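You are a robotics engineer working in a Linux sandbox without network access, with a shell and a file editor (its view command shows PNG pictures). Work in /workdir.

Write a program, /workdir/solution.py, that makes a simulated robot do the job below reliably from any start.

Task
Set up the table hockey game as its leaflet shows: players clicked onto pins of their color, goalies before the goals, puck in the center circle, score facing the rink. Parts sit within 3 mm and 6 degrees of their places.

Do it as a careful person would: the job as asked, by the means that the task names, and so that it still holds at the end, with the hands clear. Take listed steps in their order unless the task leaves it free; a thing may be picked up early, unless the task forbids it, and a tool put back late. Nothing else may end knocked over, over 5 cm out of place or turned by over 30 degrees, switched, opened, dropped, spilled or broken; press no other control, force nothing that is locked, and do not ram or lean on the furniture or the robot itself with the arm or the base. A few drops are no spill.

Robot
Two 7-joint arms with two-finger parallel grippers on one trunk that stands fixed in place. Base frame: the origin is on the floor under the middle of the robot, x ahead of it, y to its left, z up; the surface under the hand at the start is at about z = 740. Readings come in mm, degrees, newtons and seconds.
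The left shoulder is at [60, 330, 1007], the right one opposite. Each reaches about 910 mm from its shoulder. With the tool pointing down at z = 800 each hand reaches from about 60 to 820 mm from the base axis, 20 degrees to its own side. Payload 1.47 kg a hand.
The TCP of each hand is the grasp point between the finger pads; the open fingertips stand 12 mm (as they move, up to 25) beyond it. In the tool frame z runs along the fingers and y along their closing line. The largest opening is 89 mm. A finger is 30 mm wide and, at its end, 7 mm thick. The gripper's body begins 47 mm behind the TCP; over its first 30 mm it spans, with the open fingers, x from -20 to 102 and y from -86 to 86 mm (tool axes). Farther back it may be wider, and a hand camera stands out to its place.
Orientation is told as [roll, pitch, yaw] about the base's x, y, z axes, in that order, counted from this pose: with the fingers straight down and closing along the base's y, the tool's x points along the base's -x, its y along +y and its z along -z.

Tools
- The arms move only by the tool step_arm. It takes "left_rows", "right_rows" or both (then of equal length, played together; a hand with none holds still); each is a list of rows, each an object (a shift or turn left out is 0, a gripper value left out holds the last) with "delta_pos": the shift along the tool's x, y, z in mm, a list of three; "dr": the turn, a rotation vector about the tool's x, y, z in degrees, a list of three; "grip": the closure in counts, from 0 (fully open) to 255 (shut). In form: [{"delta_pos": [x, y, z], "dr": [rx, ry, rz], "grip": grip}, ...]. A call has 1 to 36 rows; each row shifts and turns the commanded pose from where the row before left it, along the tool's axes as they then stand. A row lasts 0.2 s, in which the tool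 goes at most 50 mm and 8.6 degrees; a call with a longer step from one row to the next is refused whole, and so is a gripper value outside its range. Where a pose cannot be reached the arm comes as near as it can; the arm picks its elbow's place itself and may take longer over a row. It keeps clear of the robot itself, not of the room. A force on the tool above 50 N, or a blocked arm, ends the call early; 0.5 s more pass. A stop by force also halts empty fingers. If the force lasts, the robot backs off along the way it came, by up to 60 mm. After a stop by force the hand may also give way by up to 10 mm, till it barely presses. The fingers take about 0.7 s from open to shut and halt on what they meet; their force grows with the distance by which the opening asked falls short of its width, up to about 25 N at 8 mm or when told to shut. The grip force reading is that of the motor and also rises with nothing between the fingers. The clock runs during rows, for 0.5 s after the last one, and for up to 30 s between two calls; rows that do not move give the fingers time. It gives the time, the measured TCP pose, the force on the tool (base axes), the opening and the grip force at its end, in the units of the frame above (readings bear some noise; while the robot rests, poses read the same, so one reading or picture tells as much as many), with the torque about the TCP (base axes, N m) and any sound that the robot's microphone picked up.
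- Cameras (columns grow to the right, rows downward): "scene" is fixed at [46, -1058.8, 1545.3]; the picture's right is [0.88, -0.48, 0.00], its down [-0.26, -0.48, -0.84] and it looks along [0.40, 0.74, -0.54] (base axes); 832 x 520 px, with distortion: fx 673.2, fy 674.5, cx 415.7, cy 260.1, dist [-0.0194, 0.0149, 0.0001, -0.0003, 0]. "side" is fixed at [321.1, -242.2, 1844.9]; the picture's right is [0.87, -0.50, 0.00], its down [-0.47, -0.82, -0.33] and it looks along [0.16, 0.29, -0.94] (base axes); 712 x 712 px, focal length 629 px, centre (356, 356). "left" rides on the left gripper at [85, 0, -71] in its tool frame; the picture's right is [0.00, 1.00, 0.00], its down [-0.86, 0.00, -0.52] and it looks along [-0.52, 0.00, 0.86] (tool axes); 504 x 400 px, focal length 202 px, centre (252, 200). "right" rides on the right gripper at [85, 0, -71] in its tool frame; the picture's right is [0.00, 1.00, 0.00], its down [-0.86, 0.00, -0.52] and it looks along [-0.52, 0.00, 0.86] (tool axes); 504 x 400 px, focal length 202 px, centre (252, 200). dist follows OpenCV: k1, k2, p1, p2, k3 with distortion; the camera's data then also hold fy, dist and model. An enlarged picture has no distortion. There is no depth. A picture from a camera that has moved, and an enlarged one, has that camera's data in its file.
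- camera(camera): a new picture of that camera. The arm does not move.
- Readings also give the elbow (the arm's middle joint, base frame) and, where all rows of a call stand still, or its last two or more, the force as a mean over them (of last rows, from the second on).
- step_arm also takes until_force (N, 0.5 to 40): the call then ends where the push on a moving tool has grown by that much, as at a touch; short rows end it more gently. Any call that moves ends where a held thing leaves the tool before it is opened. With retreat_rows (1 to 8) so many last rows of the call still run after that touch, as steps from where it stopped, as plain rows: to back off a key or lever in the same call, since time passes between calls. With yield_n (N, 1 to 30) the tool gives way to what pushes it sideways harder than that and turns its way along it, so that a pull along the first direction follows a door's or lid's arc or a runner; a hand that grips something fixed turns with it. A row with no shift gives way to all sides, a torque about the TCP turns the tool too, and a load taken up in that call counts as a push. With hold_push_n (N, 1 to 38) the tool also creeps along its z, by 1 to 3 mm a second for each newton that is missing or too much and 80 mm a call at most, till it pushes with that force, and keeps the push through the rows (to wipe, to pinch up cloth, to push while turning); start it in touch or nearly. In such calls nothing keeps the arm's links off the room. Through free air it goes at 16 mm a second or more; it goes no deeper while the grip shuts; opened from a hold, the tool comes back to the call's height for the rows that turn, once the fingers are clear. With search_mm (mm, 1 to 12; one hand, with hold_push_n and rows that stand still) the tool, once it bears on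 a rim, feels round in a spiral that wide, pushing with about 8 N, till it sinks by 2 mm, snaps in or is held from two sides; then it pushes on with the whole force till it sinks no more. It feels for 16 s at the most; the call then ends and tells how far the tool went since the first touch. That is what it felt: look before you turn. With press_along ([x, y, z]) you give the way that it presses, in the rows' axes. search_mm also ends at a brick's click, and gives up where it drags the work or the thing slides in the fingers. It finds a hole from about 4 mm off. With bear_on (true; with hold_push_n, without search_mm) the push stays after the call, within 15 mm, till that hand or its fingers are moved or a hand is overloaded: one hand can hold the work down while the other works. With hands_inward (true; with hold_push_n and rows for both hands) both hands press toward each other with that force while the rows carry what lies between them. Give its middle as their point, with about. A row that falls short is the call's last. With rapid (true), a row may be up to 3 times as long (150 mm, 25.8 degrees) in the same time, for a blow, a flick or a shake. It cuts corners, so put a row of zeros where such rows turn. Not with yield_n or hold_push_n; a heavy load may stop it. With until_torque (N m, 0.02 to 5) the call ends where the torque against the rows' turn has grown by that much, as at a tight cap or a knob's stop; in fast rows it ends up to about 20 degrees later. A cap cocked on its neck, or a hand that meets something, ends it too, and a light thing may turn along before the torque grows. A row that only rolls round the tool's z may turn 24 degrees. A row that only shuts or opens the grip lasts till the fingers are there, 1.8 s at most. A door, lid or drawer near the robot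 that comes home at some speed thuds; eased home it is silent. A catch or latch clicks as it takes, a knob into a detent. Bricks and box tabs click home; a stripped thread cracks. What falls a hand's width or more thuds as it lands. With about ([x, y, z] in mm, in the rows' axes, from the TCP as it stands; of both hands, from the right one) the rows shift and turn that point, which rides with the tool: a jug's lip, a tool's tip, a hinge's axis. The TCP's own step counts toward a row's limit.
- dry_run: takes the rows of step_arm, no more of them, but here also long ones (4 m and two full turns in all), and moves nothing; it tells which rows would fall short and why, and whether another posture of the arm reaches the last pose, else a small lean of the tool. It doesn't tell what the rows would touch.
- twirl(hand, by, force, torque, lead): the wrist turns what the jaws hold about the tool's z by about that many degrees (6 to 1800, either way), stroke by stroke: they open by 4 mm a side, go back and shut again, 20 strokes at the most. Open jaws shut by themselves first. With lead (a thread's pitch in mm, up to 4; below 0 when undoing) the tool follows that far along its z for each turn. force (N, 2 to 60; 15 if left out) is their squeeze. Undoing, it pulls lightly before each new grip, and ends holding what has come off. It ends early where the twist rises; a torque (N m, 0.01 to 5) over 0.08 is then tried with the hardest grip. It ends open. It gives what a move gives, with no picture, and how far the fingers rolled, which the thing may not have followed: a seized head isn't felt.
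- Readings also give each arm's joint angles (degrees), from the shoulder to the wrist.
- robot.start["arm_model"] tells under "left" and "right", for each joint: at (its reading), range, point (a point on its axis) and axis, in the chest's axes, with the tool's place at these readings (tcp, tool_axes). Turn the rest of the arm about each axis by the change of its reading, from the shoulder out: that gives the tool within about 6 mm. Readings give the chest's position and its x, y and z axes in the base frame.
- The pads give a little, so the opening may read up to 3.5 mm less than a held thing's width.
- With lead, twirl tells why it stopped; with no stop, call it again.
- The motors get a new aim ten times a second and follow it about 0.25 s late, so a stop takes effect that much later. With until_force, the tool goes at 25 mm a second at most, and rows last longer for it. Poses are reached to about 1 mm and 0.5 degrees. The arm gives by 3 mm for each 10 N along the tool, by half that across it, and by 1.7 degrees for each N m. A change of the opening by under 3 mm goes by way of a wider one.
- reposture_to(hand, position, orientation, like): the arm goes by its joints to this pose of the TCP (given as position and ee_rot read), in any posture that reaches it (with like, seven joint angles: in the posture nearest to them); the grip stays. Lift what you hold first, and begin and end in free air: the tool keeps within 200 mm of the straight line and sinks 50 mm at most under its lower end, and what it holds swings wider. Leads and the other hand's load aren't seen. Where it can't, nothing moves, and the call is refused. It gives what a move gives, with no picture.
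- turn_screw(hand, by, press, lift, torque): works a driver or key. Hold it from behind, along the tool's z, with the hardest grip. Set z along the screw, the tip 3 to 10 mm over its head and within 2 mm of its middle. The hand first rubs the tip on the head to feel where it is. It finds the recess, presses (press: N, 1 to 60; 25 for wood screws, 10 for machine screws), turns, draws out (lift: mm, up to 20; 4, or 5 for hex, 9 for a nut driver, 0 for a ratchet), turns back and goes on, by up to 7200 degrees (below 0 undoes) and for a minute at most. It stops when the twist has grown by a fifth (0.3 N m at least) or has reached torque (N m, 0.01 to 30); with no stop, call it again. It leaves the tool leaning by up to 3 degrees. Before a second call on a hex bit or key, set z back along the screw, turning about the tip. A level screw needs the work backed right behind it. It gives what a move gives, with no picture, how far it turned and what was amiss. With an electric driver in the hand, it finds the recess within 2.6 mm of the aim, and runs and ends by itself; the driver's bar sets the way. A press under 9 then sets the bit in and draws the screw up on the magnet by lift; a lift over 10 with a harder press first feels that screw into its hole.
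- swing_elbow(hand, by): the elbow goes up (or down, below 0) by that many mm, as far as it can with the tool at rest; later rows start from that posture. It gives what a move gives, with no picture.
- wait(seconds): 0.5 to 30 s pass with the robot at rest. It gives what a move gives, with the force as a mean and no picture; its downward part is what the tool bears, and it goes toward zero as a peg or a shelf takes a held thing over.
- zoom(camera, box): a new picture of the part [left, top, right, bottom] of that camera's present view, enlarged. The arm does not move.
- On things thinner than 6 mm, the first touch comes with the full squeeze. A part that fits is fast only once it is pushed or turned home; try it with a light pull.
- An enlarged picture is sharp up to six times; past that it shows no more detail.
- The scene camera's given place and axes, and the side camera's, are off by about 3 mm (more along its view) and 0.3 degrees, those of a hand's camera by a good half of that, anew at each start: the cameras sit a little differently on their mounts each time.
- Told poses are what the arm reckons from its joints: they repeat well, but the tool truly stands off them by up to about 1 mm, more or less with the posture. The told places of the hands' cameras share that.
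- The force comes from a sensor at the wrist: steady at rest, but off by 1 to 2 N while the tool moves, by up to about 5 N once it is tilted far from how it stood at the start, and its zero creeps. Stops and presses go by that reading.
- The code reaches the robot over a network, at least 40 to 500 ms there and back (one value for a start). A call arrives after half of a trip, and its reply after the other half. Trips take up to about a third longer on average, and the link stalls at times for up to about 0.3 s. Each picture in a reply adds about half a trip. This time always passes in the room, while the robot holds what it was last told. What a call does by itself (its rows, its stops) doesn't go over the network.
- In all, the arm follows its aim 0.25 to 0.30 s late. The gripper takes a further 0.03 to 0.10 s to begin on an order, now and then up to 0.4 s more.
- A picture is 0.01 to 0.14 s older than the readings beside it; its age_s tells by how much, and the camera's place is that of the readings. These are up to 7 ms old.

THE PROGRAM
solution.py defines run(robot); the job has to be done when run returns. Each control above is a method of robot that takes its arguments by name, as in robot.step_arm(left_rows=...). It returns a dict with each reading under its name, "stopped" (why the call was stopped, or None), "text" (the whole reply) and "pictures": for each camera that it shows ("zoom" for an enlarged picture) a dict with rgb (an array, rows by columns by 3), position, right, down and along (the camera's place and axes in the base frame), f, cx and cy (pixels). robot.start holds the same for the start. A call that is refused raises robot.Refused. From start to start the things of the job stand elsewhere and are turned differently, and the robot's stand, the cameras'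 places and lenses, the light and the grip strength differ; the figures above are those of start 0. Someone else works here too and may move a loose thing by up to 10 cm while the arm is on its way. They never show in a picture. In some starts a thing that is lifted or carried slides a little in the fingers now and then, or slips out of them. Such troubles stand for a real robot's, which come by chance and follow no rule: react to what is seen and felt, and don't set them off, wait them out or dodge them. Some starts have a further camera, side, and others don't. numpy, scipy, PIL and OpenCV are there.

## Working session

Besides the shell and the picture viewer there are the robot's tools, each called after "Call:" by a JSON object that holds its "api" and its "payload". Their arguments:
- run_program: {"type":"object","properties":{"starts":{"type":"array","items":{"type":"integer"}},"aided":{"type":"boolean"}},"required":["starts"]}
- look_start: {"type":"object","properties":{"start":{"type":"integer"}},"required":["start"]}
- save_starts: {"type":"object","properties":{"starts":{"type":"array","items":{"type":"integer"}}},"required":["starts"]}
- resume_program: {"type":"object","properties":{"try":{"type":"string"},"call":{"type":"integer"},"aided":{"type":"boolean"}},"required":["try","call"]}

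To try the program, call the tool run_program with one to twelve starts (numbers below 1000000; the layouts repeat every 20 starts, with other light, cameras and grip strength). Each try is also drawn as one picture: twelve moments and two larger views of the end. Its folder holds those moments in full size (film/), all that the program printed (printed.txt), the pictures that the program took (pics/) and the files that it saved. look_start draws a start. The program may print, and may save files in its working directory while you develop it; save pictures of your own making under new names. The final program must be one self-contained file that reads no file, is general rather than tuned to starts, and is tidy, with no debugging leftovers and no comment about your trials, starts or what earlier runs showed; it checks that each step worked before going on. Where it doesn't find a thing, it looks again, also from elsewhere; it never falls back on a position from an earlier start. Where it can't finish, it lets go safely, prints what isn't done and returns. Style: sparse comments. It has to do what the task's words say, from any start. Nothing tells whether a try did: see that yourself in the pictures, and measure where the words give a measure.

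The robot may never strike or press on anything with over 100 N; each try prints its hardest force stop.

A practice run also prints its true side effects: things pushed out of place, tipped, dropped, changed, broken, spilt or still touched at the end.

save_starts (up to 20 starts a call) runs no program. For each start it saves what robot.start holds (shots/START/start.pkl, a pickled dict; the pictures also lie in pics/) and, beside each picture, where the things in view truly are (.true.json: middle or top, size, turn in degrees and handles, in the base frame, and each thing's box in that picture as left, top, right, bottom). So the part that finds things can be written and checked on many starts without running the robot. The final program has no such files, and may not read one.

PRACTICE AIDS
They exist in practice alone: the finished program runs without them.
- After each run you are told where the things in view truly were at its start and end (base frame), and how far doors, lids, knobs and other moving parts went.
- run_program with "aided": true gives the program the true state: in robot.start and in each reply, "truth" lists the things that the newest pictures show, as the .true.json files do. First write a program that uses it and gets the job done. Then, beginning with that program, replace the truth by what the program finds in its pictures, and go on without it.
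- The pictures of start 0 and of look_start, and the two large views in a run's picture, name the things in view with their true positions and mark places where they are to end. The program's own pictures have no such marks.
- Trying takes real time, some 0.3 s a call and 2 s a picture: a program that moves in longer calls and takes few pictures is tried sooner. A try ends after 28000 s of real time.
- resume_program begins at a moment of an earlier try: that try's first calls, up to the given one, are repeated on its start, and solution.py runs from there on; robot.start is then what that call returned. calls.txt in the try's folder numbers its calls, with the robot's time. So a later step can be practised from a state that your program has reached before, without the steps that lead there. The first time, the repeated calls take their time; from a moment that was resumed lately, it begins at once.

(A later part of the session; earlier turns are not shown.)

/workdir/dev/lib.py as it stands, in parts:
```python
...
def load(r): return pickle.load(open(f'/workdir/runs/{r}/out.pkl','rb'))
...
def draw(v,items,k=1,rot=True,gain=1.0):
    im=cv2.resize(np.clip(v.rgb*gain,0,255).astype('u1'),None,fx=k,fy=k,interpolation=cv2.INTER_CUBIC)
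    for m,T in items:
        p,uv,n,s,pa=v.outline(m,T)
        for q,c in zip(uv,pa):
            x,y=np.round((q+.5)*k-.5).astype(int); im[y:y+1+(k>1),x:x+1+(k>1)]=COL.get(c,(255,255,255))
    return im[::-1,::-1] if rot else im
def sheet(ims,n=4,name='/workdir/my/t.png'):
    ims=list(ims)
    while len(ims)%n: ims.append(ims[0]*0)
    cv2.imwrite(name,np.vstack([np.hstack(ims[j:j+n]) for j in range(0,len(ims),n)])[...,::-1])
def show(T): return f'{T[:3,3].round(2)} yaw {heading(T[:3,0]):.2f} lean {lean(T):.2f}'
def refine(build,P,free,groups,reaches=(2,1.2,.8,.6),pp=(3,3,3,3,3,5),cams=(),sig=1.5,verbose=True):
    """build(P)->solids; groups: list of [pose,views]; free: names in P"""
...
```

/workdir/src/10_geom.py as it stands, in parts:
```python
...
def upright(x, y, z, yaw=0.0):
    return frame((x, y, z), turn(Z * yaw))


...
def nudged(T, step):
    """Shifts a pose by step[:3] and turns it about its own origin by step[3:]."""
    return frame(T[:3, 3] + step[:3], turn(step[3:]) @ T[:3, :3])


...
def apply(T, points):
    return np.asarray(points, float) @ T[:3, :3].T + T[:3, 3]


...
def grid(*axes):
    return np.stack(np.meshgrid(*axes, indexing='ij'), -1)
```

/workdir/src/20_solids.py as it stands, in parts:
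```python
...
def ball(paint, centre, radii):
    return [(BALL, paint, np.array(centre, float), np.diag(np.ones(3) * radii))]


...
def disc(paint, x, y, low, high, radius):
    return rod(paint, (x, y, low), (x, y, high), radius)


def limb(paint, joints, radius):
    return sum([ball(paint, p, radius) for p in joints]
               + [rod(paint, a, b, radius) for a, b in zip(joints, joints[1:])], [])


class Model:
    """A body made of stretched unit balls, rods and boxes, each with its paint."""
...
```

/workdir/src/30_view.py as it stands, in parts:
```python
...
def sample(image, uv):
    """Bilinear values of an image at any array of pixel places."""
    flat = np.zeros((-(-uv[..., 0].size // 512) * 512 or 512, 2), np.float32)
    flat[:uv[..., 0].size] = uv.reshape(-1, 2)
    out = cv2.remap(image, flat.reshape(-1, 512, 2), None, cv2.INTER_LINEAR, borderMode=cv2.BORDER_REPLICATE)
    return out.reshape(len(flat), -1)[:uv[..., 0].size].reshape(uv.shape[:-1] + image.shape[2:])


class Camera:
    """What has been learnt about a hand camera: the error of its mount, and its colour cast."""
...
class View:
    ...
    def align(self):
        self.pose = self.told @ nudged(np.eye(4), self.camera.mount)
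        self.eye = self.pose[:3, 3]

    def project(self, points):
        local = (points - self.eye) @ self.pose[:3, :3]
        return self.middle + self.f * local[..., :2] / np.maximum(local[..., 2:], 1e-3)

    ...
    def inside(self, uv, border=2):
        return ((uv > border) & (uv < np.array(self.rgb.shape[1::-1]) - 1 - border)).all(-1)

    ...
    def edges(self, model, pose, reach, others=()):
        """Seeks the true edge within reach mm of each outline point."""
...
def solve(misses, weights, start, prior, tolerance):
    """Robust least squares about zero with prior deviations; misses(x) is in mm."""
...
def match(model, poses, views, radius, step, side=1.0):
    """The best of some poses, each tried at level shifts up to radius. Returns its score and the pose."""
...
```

View /workdir/my/t.png

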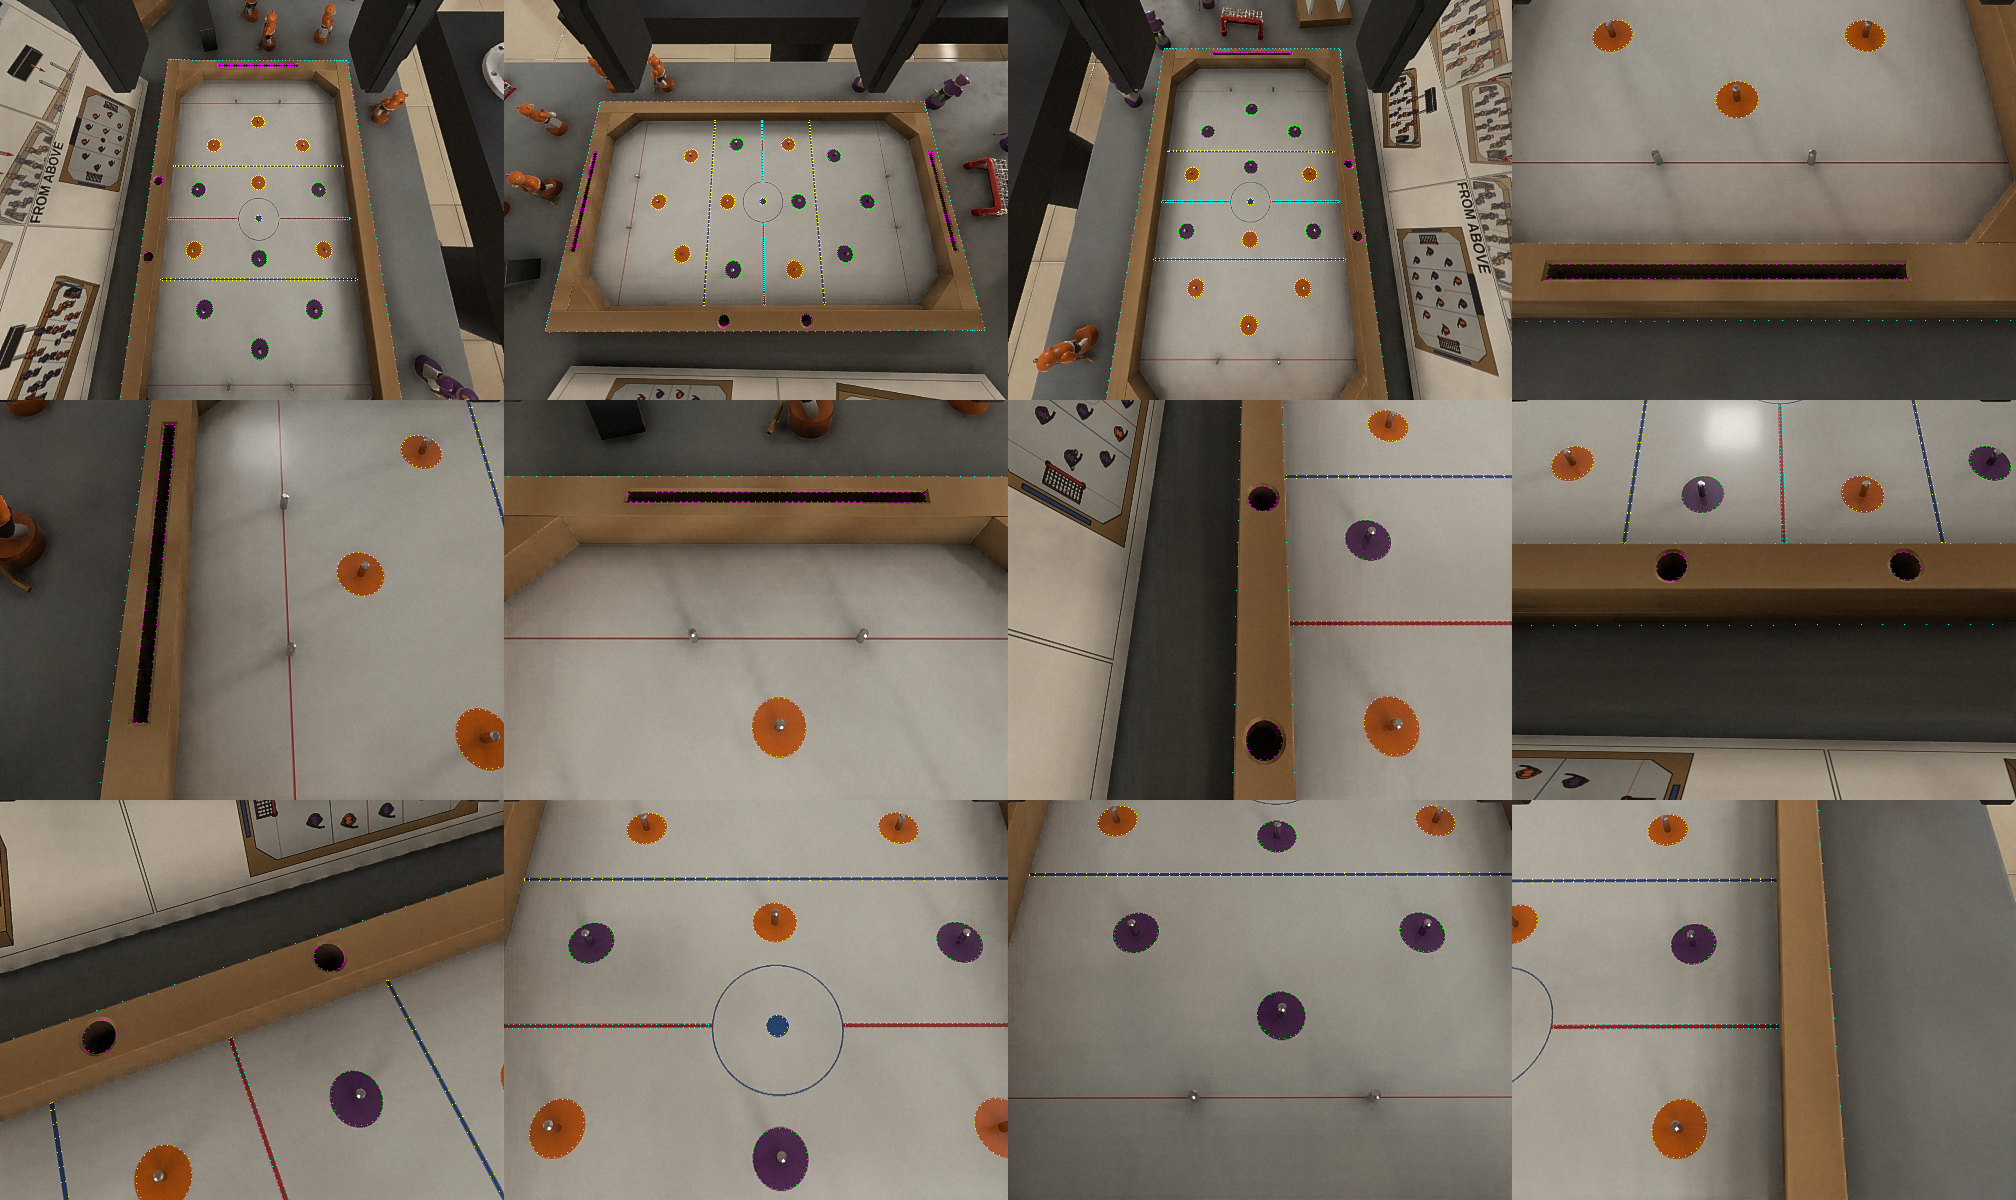

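```bash
cd /workdir; cat > dev/fig1.py <<'E'
exec(open('/workdir/dev/lib.py').read())
o=load('007_start0'); c1=Camera(); c2=Camera()
V=[View(o[k][1],c1) for k in o if k.startswith('sk')]
W=[View(o[k][1],c2) for k in o if k.startswith('go')]
P=dict(br=10,bh=10.7,snout=(0,-7,54.4),sr=2.6,head=(0,-.4,55.6),hr=(6.3,6.3,6),helm=(0,0.3,59.5),her=(7.2,7.2,5),ear=(6,.8,64),er=(2.2,1.2,2.2),
 tor=(0,.5,41.5),tr=(8,6,9.5),sh=(8.6,.5,47),ar=2.9,fr=2.5,le=(11.3,-.7,38.7),re=(-11,-2.6,38.8),lh=(3.4,-8.5,34),rh=(-1.9,-8.7,40.1),
 top=(-3.3,-9.7,41.6),heel=(8.3,-14.8,3.2),tip=(16.1,-15.7,2.6),sw=(.9,.9),bw=(.8,1.2),hip=(4.2,.5,32),lk=(5.3,-1.7,22.6),rk=(-5.3,-1.7,22.6),la=(5.7,2.5,12),ra=(-5.8,-2.1,12),thr=3.3,shr=2.7,belt=(0,.5,32,33.5),ber=(7.6,5.5),
 gl=(13.2,-6.8,37.8),gr=3.8,gle=(11.3,-.7,38.7),gre=(-11,-2.6,38.8),pad=(1.5,-7,11,9,-3,30),step=1)
def build(P,team='orange',goalie=False):
    trim='white' if team=='orange' else 'green'; m=np.array([-1,1,1])
    S=disc(team,0,0,0,P['bh'],P['br'])+ball('white',P['snout'],P['sr'])+ball('wood',P['head'],P['hr'])+ball(team,P['helm'],P['her'])
    S+=ball('wood',P['ear'],P['er'])+ball('wood',P['ear']*m,P['er'])+ball(team,P['tor'],P['tr'])
    for sh,el,h in ((P['sh'],P['le'],P['lh']),(P['sh']*m,P['re'],P['rh'])):
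        S+=limb(team,[sh,el],P['ar'])+limb(team,[el,h],P['fr'])
    S+=rod('wood',P['top'],P['heel'],P['sw'],BOX)+rod('wood',P['heel'],P['tip'],P['bw'],BOX)
    for hp,k,a in ((P['hip'],P['lk'],P['la']),(P['hip']*m,P['rk'],P['ra'])):
        S+=limb('black',[hp,k],P['thr'])+limb(trim,[k,a],P['shr'])
    b=P['belt'];S+=disc(trim,b[0],b[1],b[2],b[3],P['ber'])
    if goalie:
        p=P['pad']
        S+=ball('white',P['gl'],P['gr'])+ball('white',P['gl']*m,P['gr'])+box('white',p[:3],p[3:])+box('white',p[:3]*m,p[3:]*m)
    return S
P={k:np.array(v,float) for k,v in P.items()}
M=Model(build(P))
t=time.time()
s,T=match(M,[upright(390,-93,740,y) for y in range(0,360,15)],V[:1],8,1.5);print(s,show(T),time.time()-t)
T,s=fit(M,T,V,(5,5,3,0,0,10));print(s,show(T),time.time()-t)
g=[[T,V]]
free=[k for k in P if k not in('gl','gr','gle','gre','pad','step')]
P=refine(build,P,['br'],g,reaches=(3,2),pp=(3,3,0,0,0,5),cams=[c1])
P=refine(build,P,free,g,reaches=(2,1.5,1,.7),pp=(3,3,0,0,0,1),cams=[c1],sig=1)
M=Model(build(P),1)
ims=[draw(v,[(M,g[0][0])]) for v in V]
b2=lambda P:build(P,'purple',True)
M=Model(b2(P),1)
s,T=match(M,[upright(440,345,740,y) for y in range(0,360,15)],W[:1],8,1.5);print(s,show(T))
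g=[[T,W]]
P2=refine(b2,P,['br'],g,reaches=(3,2),pp=(3,3,0,0,0,5),cams=[c2])
P2=refine(b2,P2,['gl','gr','pad'],g,reaches=(2,1.5,1,.7),pp=(3,3,0,0,0,1),cams=[c2],sig=1)
M=Model(b2(P2),1)
ims+=[draw(v,[(M,g[0][0])],gain=1.6) for v in W[:7]]
sheet(ims)
pickle.dump(P2,open('dev/figP.pkl','wb'))
E
time python3 dev/fig1.py
```

```text
0.4947208449070556 [394. -98. 740.] yaw -120.00 lean 0.00 0.15660834312438965
0.4437958598136902 [394.6  -97.79 740.65] yaw -116.53 lean 0.00 0.7551906108856201
reach 3 n 3458 rms 0.569 w 0.7
reach 2 n 3448 rms 0.524 w 0.69
br 10.84
[394.5  -97.66 740.65] yaw -116.98 lean 0.00
mount [-0.28  0.42  2.76 -0.09  0.22 -0.24]
reach 2 n 3448 rms 0.365 w 0.69
reach 1.5 n 3229 rms 0.306 w 0.68
reach 1 n 3200 rms 0.249 w 0.67
reach 0.7 n 3247 rms 0.205 w 0.66
br 10.74
bh 11.7
snout [0.09, -7.02, 53.65]
sr 2.69
head [-0.05, -0.85, 55.55]
hr [6.29, 6.27, 6.19]
helm [-0.05, 0.14, 59.34]
her [7.19, 7.23, 5.07]
ear [6.16, 0.22, 63.36]
er [2.27, 1.52, 2.53]
tor [0.08, 0.05, 41.18]
tr [8.8, 7.0, 10.04]
sh [8.56, 0.38, 46.14]
ar 3.06
fr 2.95
le [10.61, -1.79, 38.65]
re [-10.63, -2.3, 38.57]
lh [3.13, -7.78, 33.6]
rh [-2.9, -7.91, 39.65]
top [-3.86, -8.89, 41.72]
heel [8.27, -14.8, 3.36]
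tip [16.47, -15.76, 2.79]
sw [0.84, 1.2]
bw [0.44, 1.33]
hip [4.41, 1.61, 31.73]
lk [4.99, -1.7, 24.11]
rk [-4.81, -1.86, 24.19]
la [6.0, 3.65, 12.45]
ra [-6.39, -2.83, 13.8]
thr 3.74
shr 2.55
belt [0.01, -0.0, 34.08, 34.16]
ber [8.35, 6.61]
[394.45 -97.68 740.65] yaw -116.76 lean 0.00
mount [ 0.16  0.41  3.33 -0.15  0.09 -0.05]
0.40808082829597087 [439.5 346.  740. ] yaw 45.00 lean 0.00
reach 3 n 3311 rms 0.566 w 0.67
reach 2 n 3208 rms 0.47 w 0.71
br 10.74
[439.41 347.05 740.  ] yaw 47.25 lean 0.00
mount [ 0.39  0.42  6.65  0.09 -0.11  0.15]
reach 2 n 3180 rms 0.432 w 0.71
reach 1.5 n 3209 rms 0.408 w 0.7
reach 1 n 3199 rms 0.328 w 0.67
reach 0.7 n 3194 rms 0.261 w 0.64
gl [12.51, -5.72, 36.79]
gr 4.0
pad [1.33, -6.35, 13.16, 9.45, -3.64, 31.03]
[439.38 347.13 740.  ] yaw 47.28 lean 0.00
mount [ 0.13  0.61  7.09  0.15 -0.03  0.19]
real	0m5.224s
user	0m7.091s
sys	0m0.228s
```

View /workdir/my/t.png

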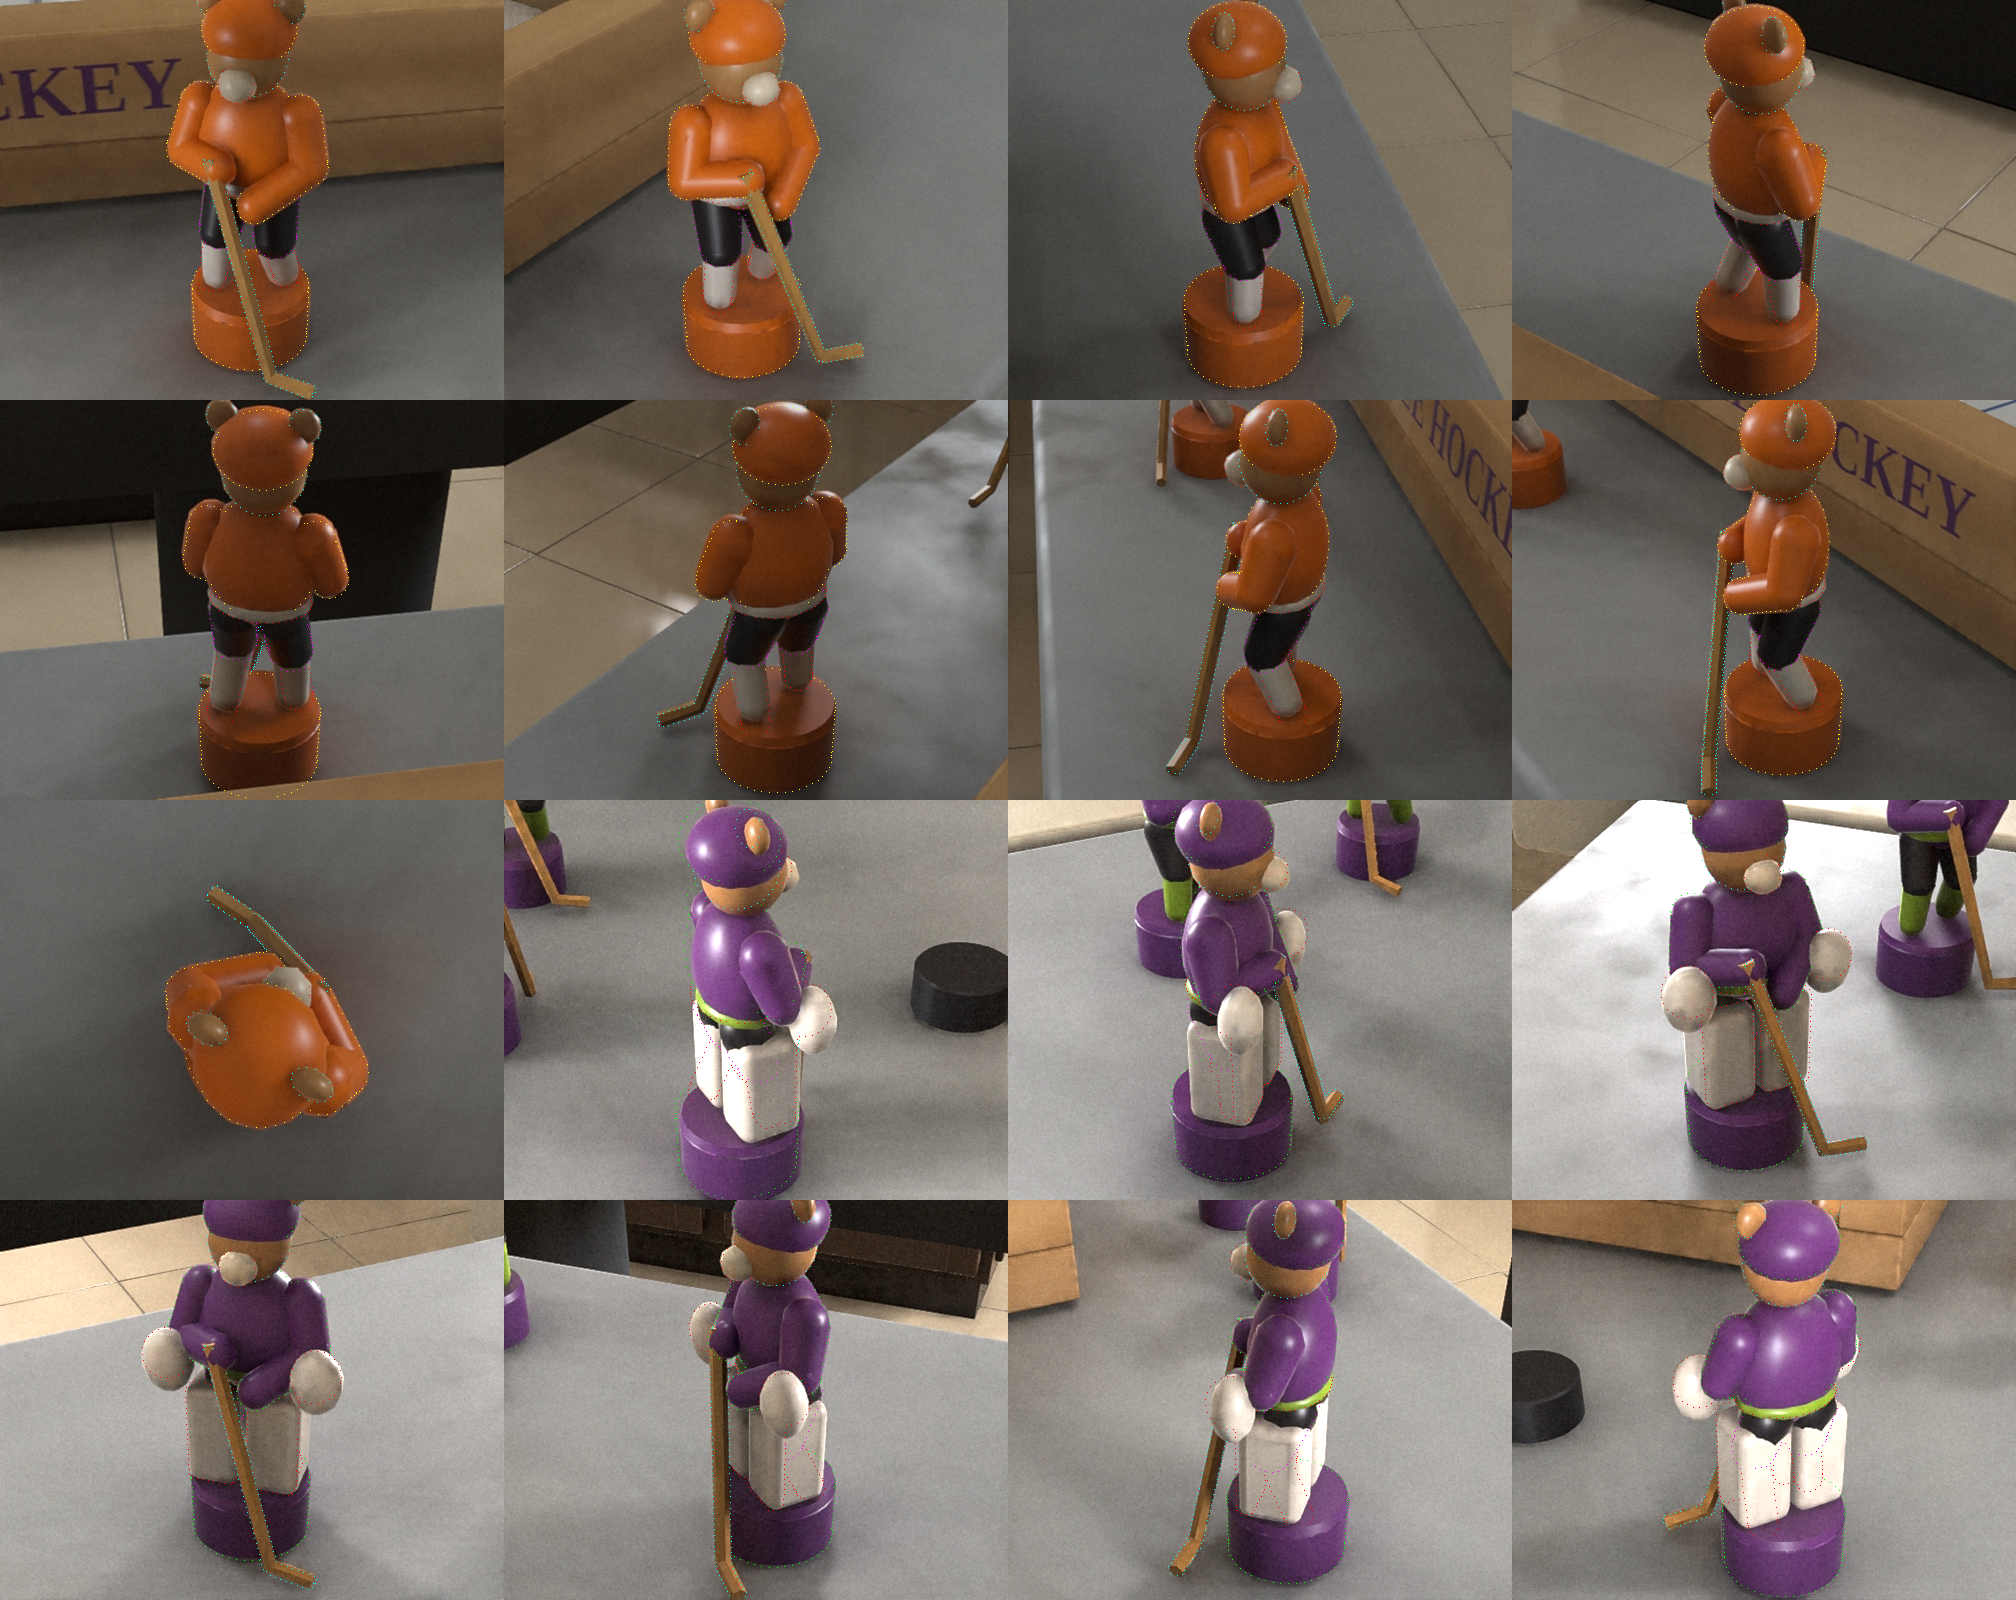

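```bash
cd /workdir; cat > dev/rink2.py <<'E'
exec(open('/workdir/dev/rink1.py').read().split("g=[[")[0])
P.update(floor=16,top=40,half=(210,125),inner=(192,107),g=126,d=(92,58),c=43,w=(34,74),r=9,blue=64,hole=(40,116),hr=5.2,slot=(201,2.1,55.2),dot=3.8,lw=(.65,.75))
P={k:np.array(v,float) for k,v in P.items()}
M=Model(build(P),2)
def cal(V,T,cams,free_f,dz=3):
    f0=[v.f for v in V]; x=np.zeros(6+7*len(cams))
    def setx(x):
        for i,c in enumerate(cams): c.mount=x[6+7*i:12+7*i]
        for v,f in zip(V,f0): v.f=f*(1+x[12+7*cams.index(v.camera)]/100); v.align()
    for reach in (6,4,2,1.2,1):
        setx(x); seen=[(v,e) for v in V if (e:=v.edges(M,nudged(T,x[:6]),reach))]
        def misses(x):
            setx(x); A=nudged(T,x[:6])
            return np.concatenate([((v.project(apply(A,p)) - uv) * n).sum(1) for v, (p, uv, n, _) in seen])
        w=np.concatenate([e[3] for _,e in seen])
        x=solve(misses,w,x,np.r_[9,9,dz,.01,.01,2,np.tile([2,2,4,.25,.25,.25,free_f],len(cams))],.6*reach); r=misses(x)
    print(show(nudged(T,x[:6])),x[6:].round(2),'rms',np.sqrt(np.average(np.minimum(r*r,1),weights=w)).round(3))
    setx(x*0)
for ff in (.001,2):
    cal(V,upright(471,-119.3,740,-90),[cam],ff)
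for s,xy in ((0,(560,30)),(2,None),(3,None),(4,None),(13,None)):
    o=load(f'008_start{s}'); cams=[Camera(),Camera()]
    V=[View(p,cams[i%2]) for i,p in enumerate(o)]
    t=time.time()
    ticks=grid(np.arange(300,700,4.),np.arange(-300,200,4.),[756.])[:,:,0]
    sc=0
    for v in V[1:4:2]:
        for x,y in [(126,0),(43,0),(92,58),(92,-58),(-34,74),(-34,-74)]:
            for sg,c in ((1,'orange'),(-1,'purple')):
                uv=v.project(ticks+(y,-sg*x,0)); sc=sc+sample(v.map(c),uv)*v.inside(uv)
    sc=ndimage.gaussian_filter(sc,1); p=ticks.reshape(-1,3)[sc.argmax()]
    print(s,p,sc.max())
    for ff in (.001,2): cal(V,upright(p[0],p[1],740,-90),cams,ff)
E
time python3 dev/rink2.py
```

```text
[ 470.85 -119.39  741.82] yaw -90.03 lean 0.02 [-1.63 -0.23  2.81 -0.1  -0.03 -0.05 -0.  ] rms 0.277
[ 470.87 -119.4   742.8 ] yaw -90.03 lean 0.02 [-1.58  0.42  3.09 -0.04 -0.04 -0.05 -0.42] rms 0.27
0 [568.  32. 756.] 4.645572
[569.63  30.43 741.45] yaw -89.79 lean 0.00 [ 1.36  0.44  3.18  0.05  0.09 -0.19 -0.    1.34  0.67  1.33 -0.21 -0.03 -0.03  0.  ] rms 0.553
[569.64  29.09 741.02] yaw -89.79 lean 0.00 [ 1.5   0.26  7.01  0.25  0.07 -0.18 -1.42  1.4   1.45 -1.68 -0.22 -0.04 -0.04  1.58] rms 0.543
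2 [420.  28. 756.] 6.5639663
[419.91  30.69 741.58] yaw -89.90 lean 0.00 [-0.69 -1.47  2.76 -0.03  0.06  0.02 -0.   -0.69 -0.4  -3.74 -0.19 -0.    0.1   0.  ] rms 0.462
[420.04  30.29 741.74] yaw -89.90 lean 0.00 [-0.6  -1.31  4.45  0.04  0.02  0.01 -0.72 -0.62  0.01 -3.83 -0.19  0.01  0.1   0.05] rms 0.459
3 [ 520. -120.  756.] 13.198549
[ 520.86 -120.09  739.62] yaw -89.95 lean 0.00 [ 0.12 -0.66  0.71 -0.09  0.13 -0.04 -0.    0.12 -0.05 -3.31 -0.01  0.01 -0.22 -0.  ] rms 0.526
[ 520.75 -120.42  739.76] yaw -89.95 lean 0.00 [-0.01 -0.56  2.15 -0.03  0.16 -0.03 -0.59 -0.01  0.27 -3.44 -0.02  0.01 -0.22  0.07] rms 0.525
4 [ 472. -172.  756.] 10.08567
[ 469.25 -173.16  740.81] yaw -90.09 lean 0.00 [ 0.48  0.16  1.04  0.16 -0.5  -0.08 -0.    0.56  0.1   1.27 -0.14 -0.47  0.18 -0.  ] rms 0.548
[ 469.11 -172.85  740.99] yaw -90.09 lean 0.00 [ 0.37  0.63  2.49  0.18 -0.46 -0.06 -0.56  0.46  0.61  2.54 -0.02 -0.47  0.17 -0.56] rms 0.548
13 [ 472. -172.  756.] 12.493762
[ 469.99 -171.26  740.59] yaw -89.95 lean 0.00 [ 0.25  0.13 -3.68 -0.01  0.22 -0.02 -0.    0.66 -1.    4.8   0.01 -0.34  0.05 -0.  ] rms 0.527
[ 469.95 -171.2   740.72] yaw -89.95 lean 0.00 [ 0.26  0.31 -2.86 -0.    0.22 -0.02 -0.34  0.66 -0.75  5.26  0.05 -0.35  0.05 -0.21] rms 0.527
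real	0m16.895s
user	0m22.244s
sys	0m1.394s
```

```bash
cd /workdir; cat > dev/goal1.py <<'E'
exec(open('/workdir/dev/rink1.py').read().split("g=[[")[0])
cam.mount=np.array([-1.6,-.5,3.2,-.11,-.03,-.05])
for v in V: v.align()
P.update(floor=17,top=41,half=(210,125),inner=(192,107),g=126,d=(92,58),c=43,w=(34,74),r=9,blue=64,hole=(40,116),hr=5.2,slot=(201,2.1,55.2),dot=3.8,lw=(.65,.75),gl=154,pr=1.5,ht=40,cr=24)
def b2(P):
    S=build(dict(P,top=P['top']));f=P['floor']
    for s in (-1,1):
        S+=box('red',(s*P['gl']-.3,-90,f),(s*P['gl']+.3,90,f+.05))
        for t in (-1,1): S+=disc('steel',s*P['gp'][0],t*P['gp'][1],f,f+P['ph'],P['pr'])
    return S
g=[[upright(470.87,-119.37,740,-90.03),V]]
P['step']=.7
P=refine(b2,P,['gl','gp','ph','pr','floor','top'],g,reaches=(2,1.5,1,.7),pp=(1,1,0,0,0,1),cams=[cam],sig=2)
M=Model(b2(P),.7)
ims=[draw(v,[(M,g[0][0])]) for v in V[3:7]]
c2=Camera()
W=[View(o[k],c2) for k in o if k.startswith('goal') and k[4].isdigit()]
G=dict(y=30,fr=5,fh=11,pr=3,h=35,bend=4,back=-28,bw=(3,3),by=30,nt=(-15,35),step=1)
def goal(G):
    S=[];y,h,b=G['y'],G['h'],G['bend']
    S+=limb('red',[(0,-y,5),(0,-y,h-b),(0,-y+b*.3,h-b*.3),(0,-y+b,h),(0,y-b,h),(0,y-b*.3,h-b*.3),(0,y,h-b),(0,y,5)],G['pr'])
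    w,t=G['bw']
    for s in (-1,1):
        S+=disc('red',0,s*y,0,G['fh'],G['fr'])+box('red',(G['back'],s*G['by']-w/2,0),(0,s*G['by']+w/2,t))
    S+=box('red',(G['back'],-G['by']-w/2,0),(G['back']+w,G['by']+w/2,t))
    return S
M=Model(goal({k:np.array(v) for k,v in G.items()}))
s,T=match(M,[upright(454,161,740,y) for y in range(0,360,10)],W[:2],16,2);print(s,show(T))
g=[[T,W]]
G=refine(goal,G,['back'],g,reaches=(4,3,2),pp=(3,3,0,0,0,5),cams=[c2])
G=refine(goal,G,['fr','fh','pr','h','bend','back','bw','by'],g,reaches=(2,1.5,1,.7),pp=(3,3,0,0,0,1),cams=[c2],sig=1)
M=Model(goal(G),1)
ims+=[draw(v,[(M,g[0][0])]) for v in W]
sheet(ims)
S={}
for s in range(20):
    for f in glob.glob(f'/workdir/shots/{s}/pics/*.true.json'):
        for t in json.load(open(f))['things']: S.setdefault(t['name'],set()).add(tuple(t['size']+t['foot_top_z']))
print(S)
E
time python3 dev/goal1.py
```

```text
reach 2 n 13193 rms 0.317 w 0.56
reach 1.5 n 13159 rms 0.288 w 0.56
reach 1 n 13213 rms 0.278 w 0.56
reach 0.7 n 13215 rms 0.268 w 0.56
gl 155.1
gp [154.81, 29.96]
ph 8.06
pr 1.48
floor 16.03
top 39.29
[ 470.89 -119.4   740.  ] yaw -90.03 lean 0.00
mount [-1.64 -1.49  4.92 -0.16 -0.03 -0.05]
0.5833753356933594 [452. 149. 740.] yaw -100.00 lean 0.00
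reach 4 n 2460 rms 0.556 w 0.83
reach 3 n 2485 rms 0.502 w 0.83
reach 2 n 2485 rms 0.457 w 0.81
back -29.2
[452.89 148.78 740.  ] yaw -97.48 lean 0.00
mount [-0.44 -2.76 -0.01 -0.63  0.    0.04]
reach 2 n 2487 rms 0.377 w 0.81
reach 1.5 n 2472 rms 0.347 w 0.79
reach 1 n 2458 rms 0.265 w 0.76
reach 0.7 n 2475 rms 0.187 w 0.75
fr 4.66
fh 10.95
pr 2.7
h 35.52
bend 4.5
back -29.09
bw [3.02, 3.1]
by 29.97
[452.87 148.79 740.  ] yaw -97.48 lean 0.00
mount [-0.39 -1.83  0.64 -0.44 -0.    0.03]
{'toy goal': {(34.0, 70.0, 38.0, 740.0, 778.0)}, 'end screen': {(110.0, 6.0, 66.0, 745.0, 811.0)}, 'scoreboard post': {(10.0, 10.0, 100.0, 745.0, 845.0)}, 'toy scoreboard': {(120.0, 22.0, 46.0, 740.0, 786.0)}, 'toy puck': {(22.0, 22.0, 10.0, 740.0, 750.0)}, 'purple toy goalie': {(28.0, 29.0, 65.0, 740.0, 805.0)}, 'purple toy skater': {(28.0, 29.0, 65.0, 740.0, 805.0)}, 'orange toy goalie': {(28.0, 29.0, 65.0, 740.0, 805.0)}, 'orange toy skater': {(28.0, 29.0, 65.0, 740.0, 805.0)}}
real	0m5.595s
user	0m6.745s
sys	0m0.416s
```

View /workdir/my/t.png

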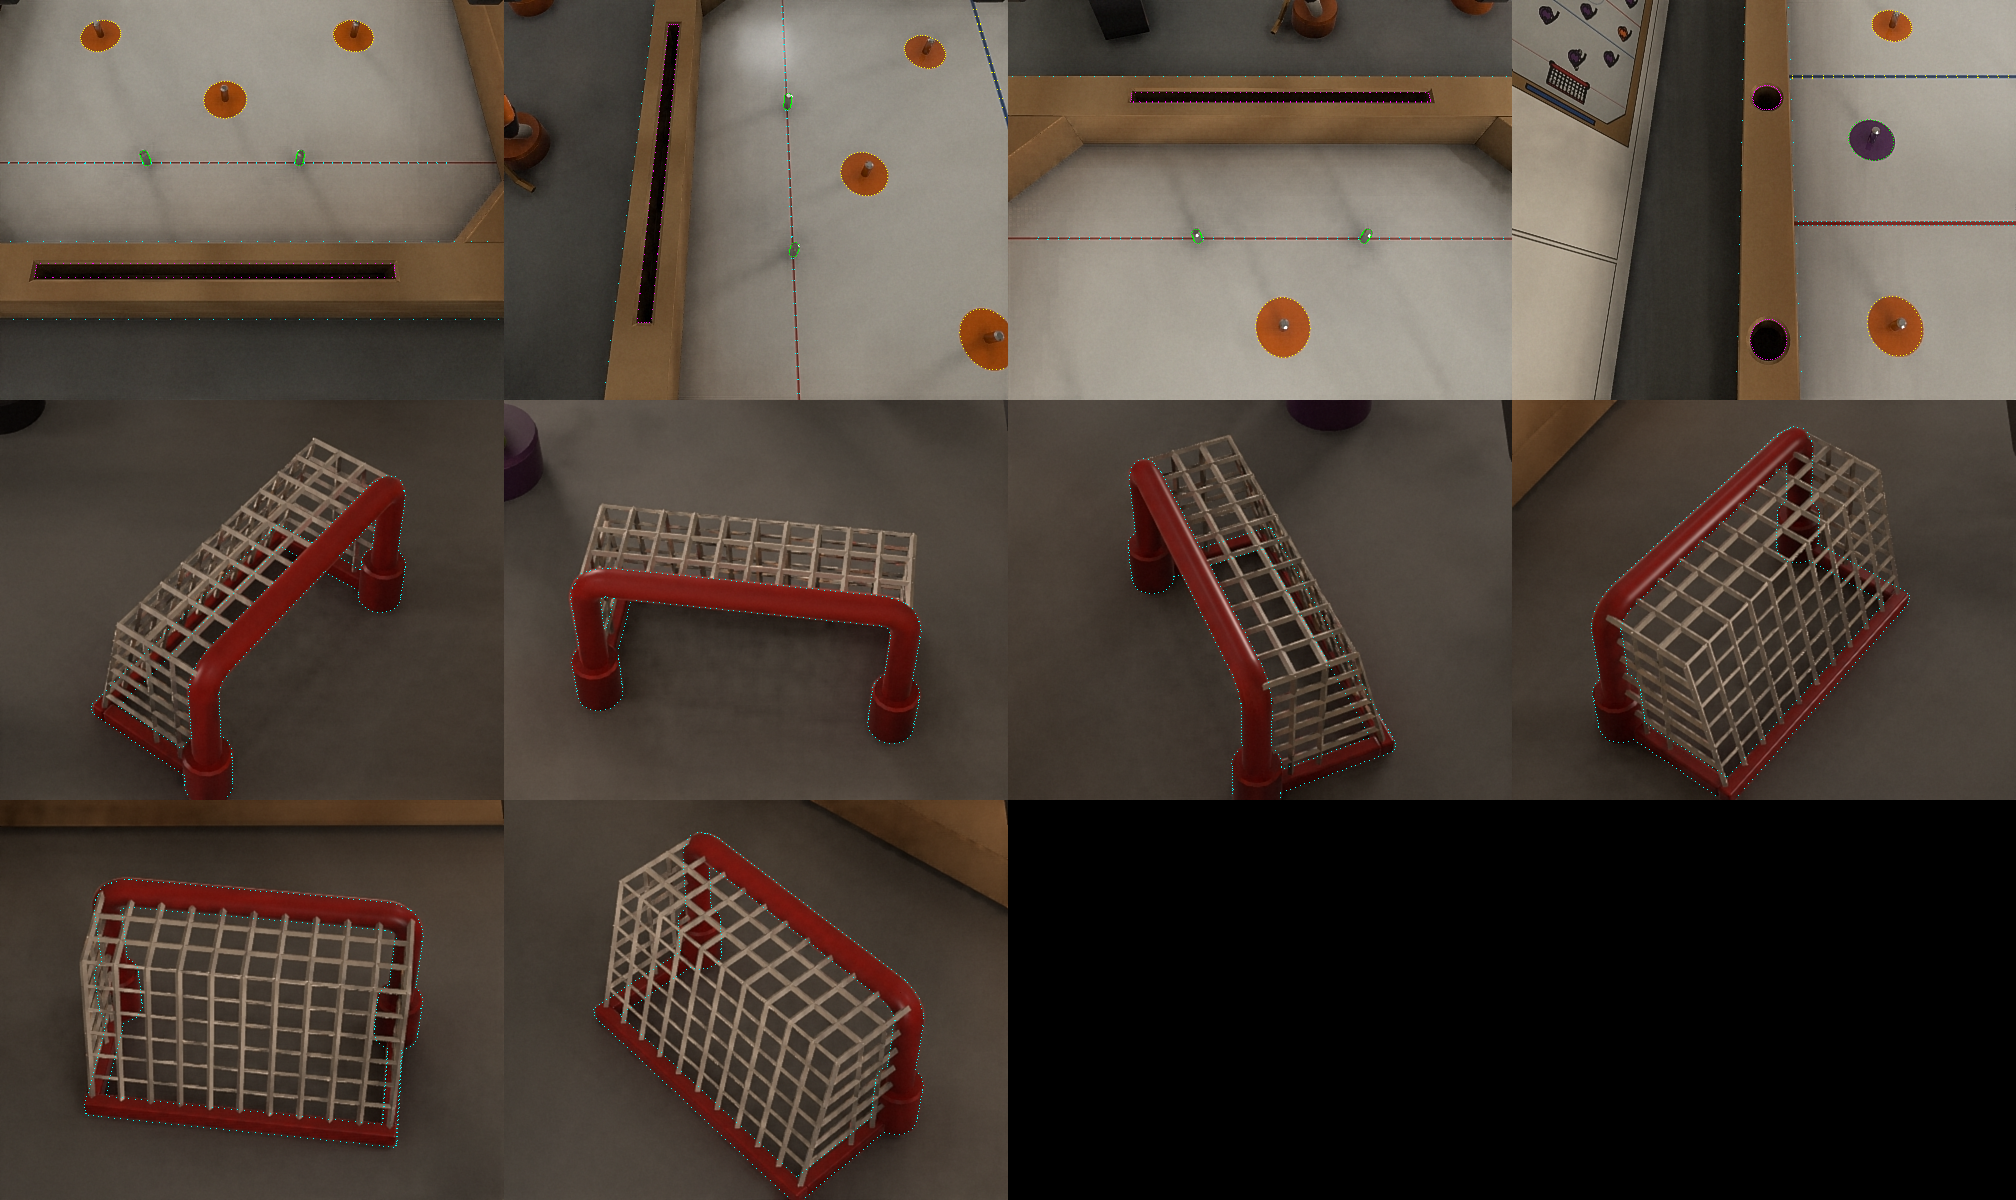

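```bash
cd /workdir; cat > dev/rest1.py <<'E'
exec(open('/workdir/dev/lib.py').read())
o=load('005_start0'); L=Camera(); R=Camera()
L.mount=np.array([1.0,.5,5,.1,.05,-.1]); R.mount=np.array([1,.6,2.5,-.2,0,0])
sv=load('008_start0'); SV=[View(p,(L,R)[i%2]) for i,p in enumerate(sv)]
def near(p,n=6):
    c=[v for v in SV if v.inside(uv:=v.project(np.array(p)),30) and uv[1]<240]
    return sorted(c,key=lambda v:norm(v.eye-p))[:n]
ims=[]
def crop(v,M,T,k=3):
    im=draw(v,[(M,T)],k,rot=False,gain=1.3); u,w=(v.project(T[:3,3]+Z*20)*k).astype(int)
    u=np.clip(u-252,0,504*k-504);w=np.clip(w-200,0,400*k-400)
    return im[w:w+400,u:u+504][::-1,::-1]
P=dict(h=(65,40,20),cap=(55,3,65,71),pan=(55,1.5),step=1)
def scr(P):
    a,b,c=P['h'];S=box('wood',(-a,-b,0),(a,b,c))
    for s in (-25,25):
        l,w,z0,z1=P['cap'];S+=box('blue',(-l,s-w,z0),(l,s+w,z1))
        l,w=P['pan'];S+=box('white',(-l,s-w,5),(l,s+w,z0))
    return S
V=[View(o[k][1],L) for k in('screens','screens2')]+near([734,398,780],4)
g=[[upright(734,397.5,740,-91),V]]
P=refine(scr,P,['h','cap','pan'],g,reaches=(6,4,3,2,1),pp=(3,3,0,0,0,2),sig=4)
M=Model(scr(P),1); ims+=[draw(v,[(M,g[0][0])]) for v in V[:2]]+[crop(v,M,g[0][0]) for v in V[2:4]]
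P=dict(h=(52,18,20),r=5,step=1)
def po(P):
    a,b,c=P['h'];S=box('wood',(-a,-b,0),(a,b,c))
    for s in (-28,28): S+=disc('steel',s,0,5,105,P['r'])
    return S
V=[View(o[k][1],R) for k in('posts','goal')]+near([723,-351,780],5)
g=[[upright(723,-351,740,-105),V]]
P=refine(po,P,['h','r'],g,reaches=(6,4,3,2,1),pp=(3,3,0,0,0,2),sig=4)
M=Model(po(P),1); ims+=[draw(v,[(M,g[0][0])]) for v in V[:2]]+[crop(v,M,g[0][0]) for v in V[2:4]]
P=dict(h=(60,11,46),z=(28,15),zr=(6,10),step=1)
def bo(P):
    a,b,c=P['h'];S=box('black',(-a,-b,0),(a,b,c))
    for s in (-1,1): S+=rod('yellow',(s*P['z'][0],-b,P['z'][1]),(s*P['z'][0],-b-.1,P['z'][1]),P['zr'][::-1])
    return S
V=[View(o[k][1],R) for k in('score',)]+near([557,-328,760],5)
g=[[upright(557,-328,740,1),V]]
P=refine(bo,P,['z','zr'],g,reaches=(6,4,3,2,1),pp=(3,3,0,0,0,2),sig=4)
M=Model(bo(P),1); ims+=[draw(v,[(M,g[0][0])],gain=1.5) for v in V[:1]]+[crop(v,M,g[0][0]) for v in V[1:4]]
src=open('/workdir/dev/fig1.py').read(); exec(src[src.index('def build'):src.index("P={k")])
P=pickle.load(open('/workdir/dev/figP.pkl','rb')); o=load('007_start0'); c2=Camera(); c2.mount=np.array([0.13,0.61,7.09,0.15,-0.03,0.19])
W=[View(o[k][1],c2) for k in o if k.startswith('go')]
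P['pad']=np.array([1,-6,12,9.3,4,30.]);P['gr']=np.array([4,4,4.5])
b2=lambda P:build(P,'purple',True); g=[[upright(439.38,347.13,740,47.28),W]]
P=refine(b2,P,['gl','gr','pad'],g,reaches=(2,1.5,1,.7),pp=(3,3,0,0,0,1),cams=[c2],sig=1)
M=Model(b2(P),1); ims+=[draw(v,[(M,g[0][0])]) for v in W[:8:2]]
sheet(ims)
E
time python3 dev/rest1.py
```

```text
reach 6 n 2831 rms 0.619 w 0.77
reach 4 n 2895 rms 0.589 w 0.76
reach 3 n 2947 rms 0.564 w 0.77
reach 2 n 3244 rms 0.557 w 0.76
reach 1 n 3073 rms 0.508 w 0.73
h [69.65, 42.51, 16.63]
cap [55.45, 2.53, 64.29, 68.62]
pan [54.16, 2.56]
[733.49 398.72 740.  ] yaw -91.10 lean 0.00
reach 6 n 1676 rms 0.685 w 0.71
reach 4 n 1710 rms 0.593 w 0.72
reach 3 n 1719 rms 0.56 w 0.71
reach 2 n 1714 rms 0.542 w 0.7
reach 1 n 1709 rms 0.526 w 0.7
h [49.14, 21.71, 26.45]
r 4.93
[ 722.71 -351.13  740.  ] yaw -104.85 lean 0.00
reach 6 n 1311 rms 0.688 w 0.79
reach 4 n 1316 rms 0.665 w 0.79
reach 3 n 1318 rms 0.64 w 0.79
reach 2 n 1318 rms 0.629 w 0.79
reach 1 n 1319 rms 0.599 w 0.77
z [29.07, 17.58]
zr [12.1, 8.89]
[ 556.51 -327.57  740.  ] yaw 0.78 lean 0.00
reach 2 n 2966 rms 0.403 w 0.81
reach 1.5 n 2958 rms 0.384 w 0.81
reach 1 n 2940 rms 0.32 w 0.78
reach 0.7 n 2947 rms 0.253 w 0.74
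gl [12.53, -5.83, 36.0]
gr [4.25, 3.52, 5.1]
pad [1.12, -6.07, 13.05, 9.59, 3.98, 31.41]
[439.39 347.15 740.  ] yaw 47.36 lean 0.00
mount [ 0.12  0.58  7.15  0.14 -0.04  0.2 ]
real	0m3.325s
user	0m3.823s
sys	0m0.273s
```

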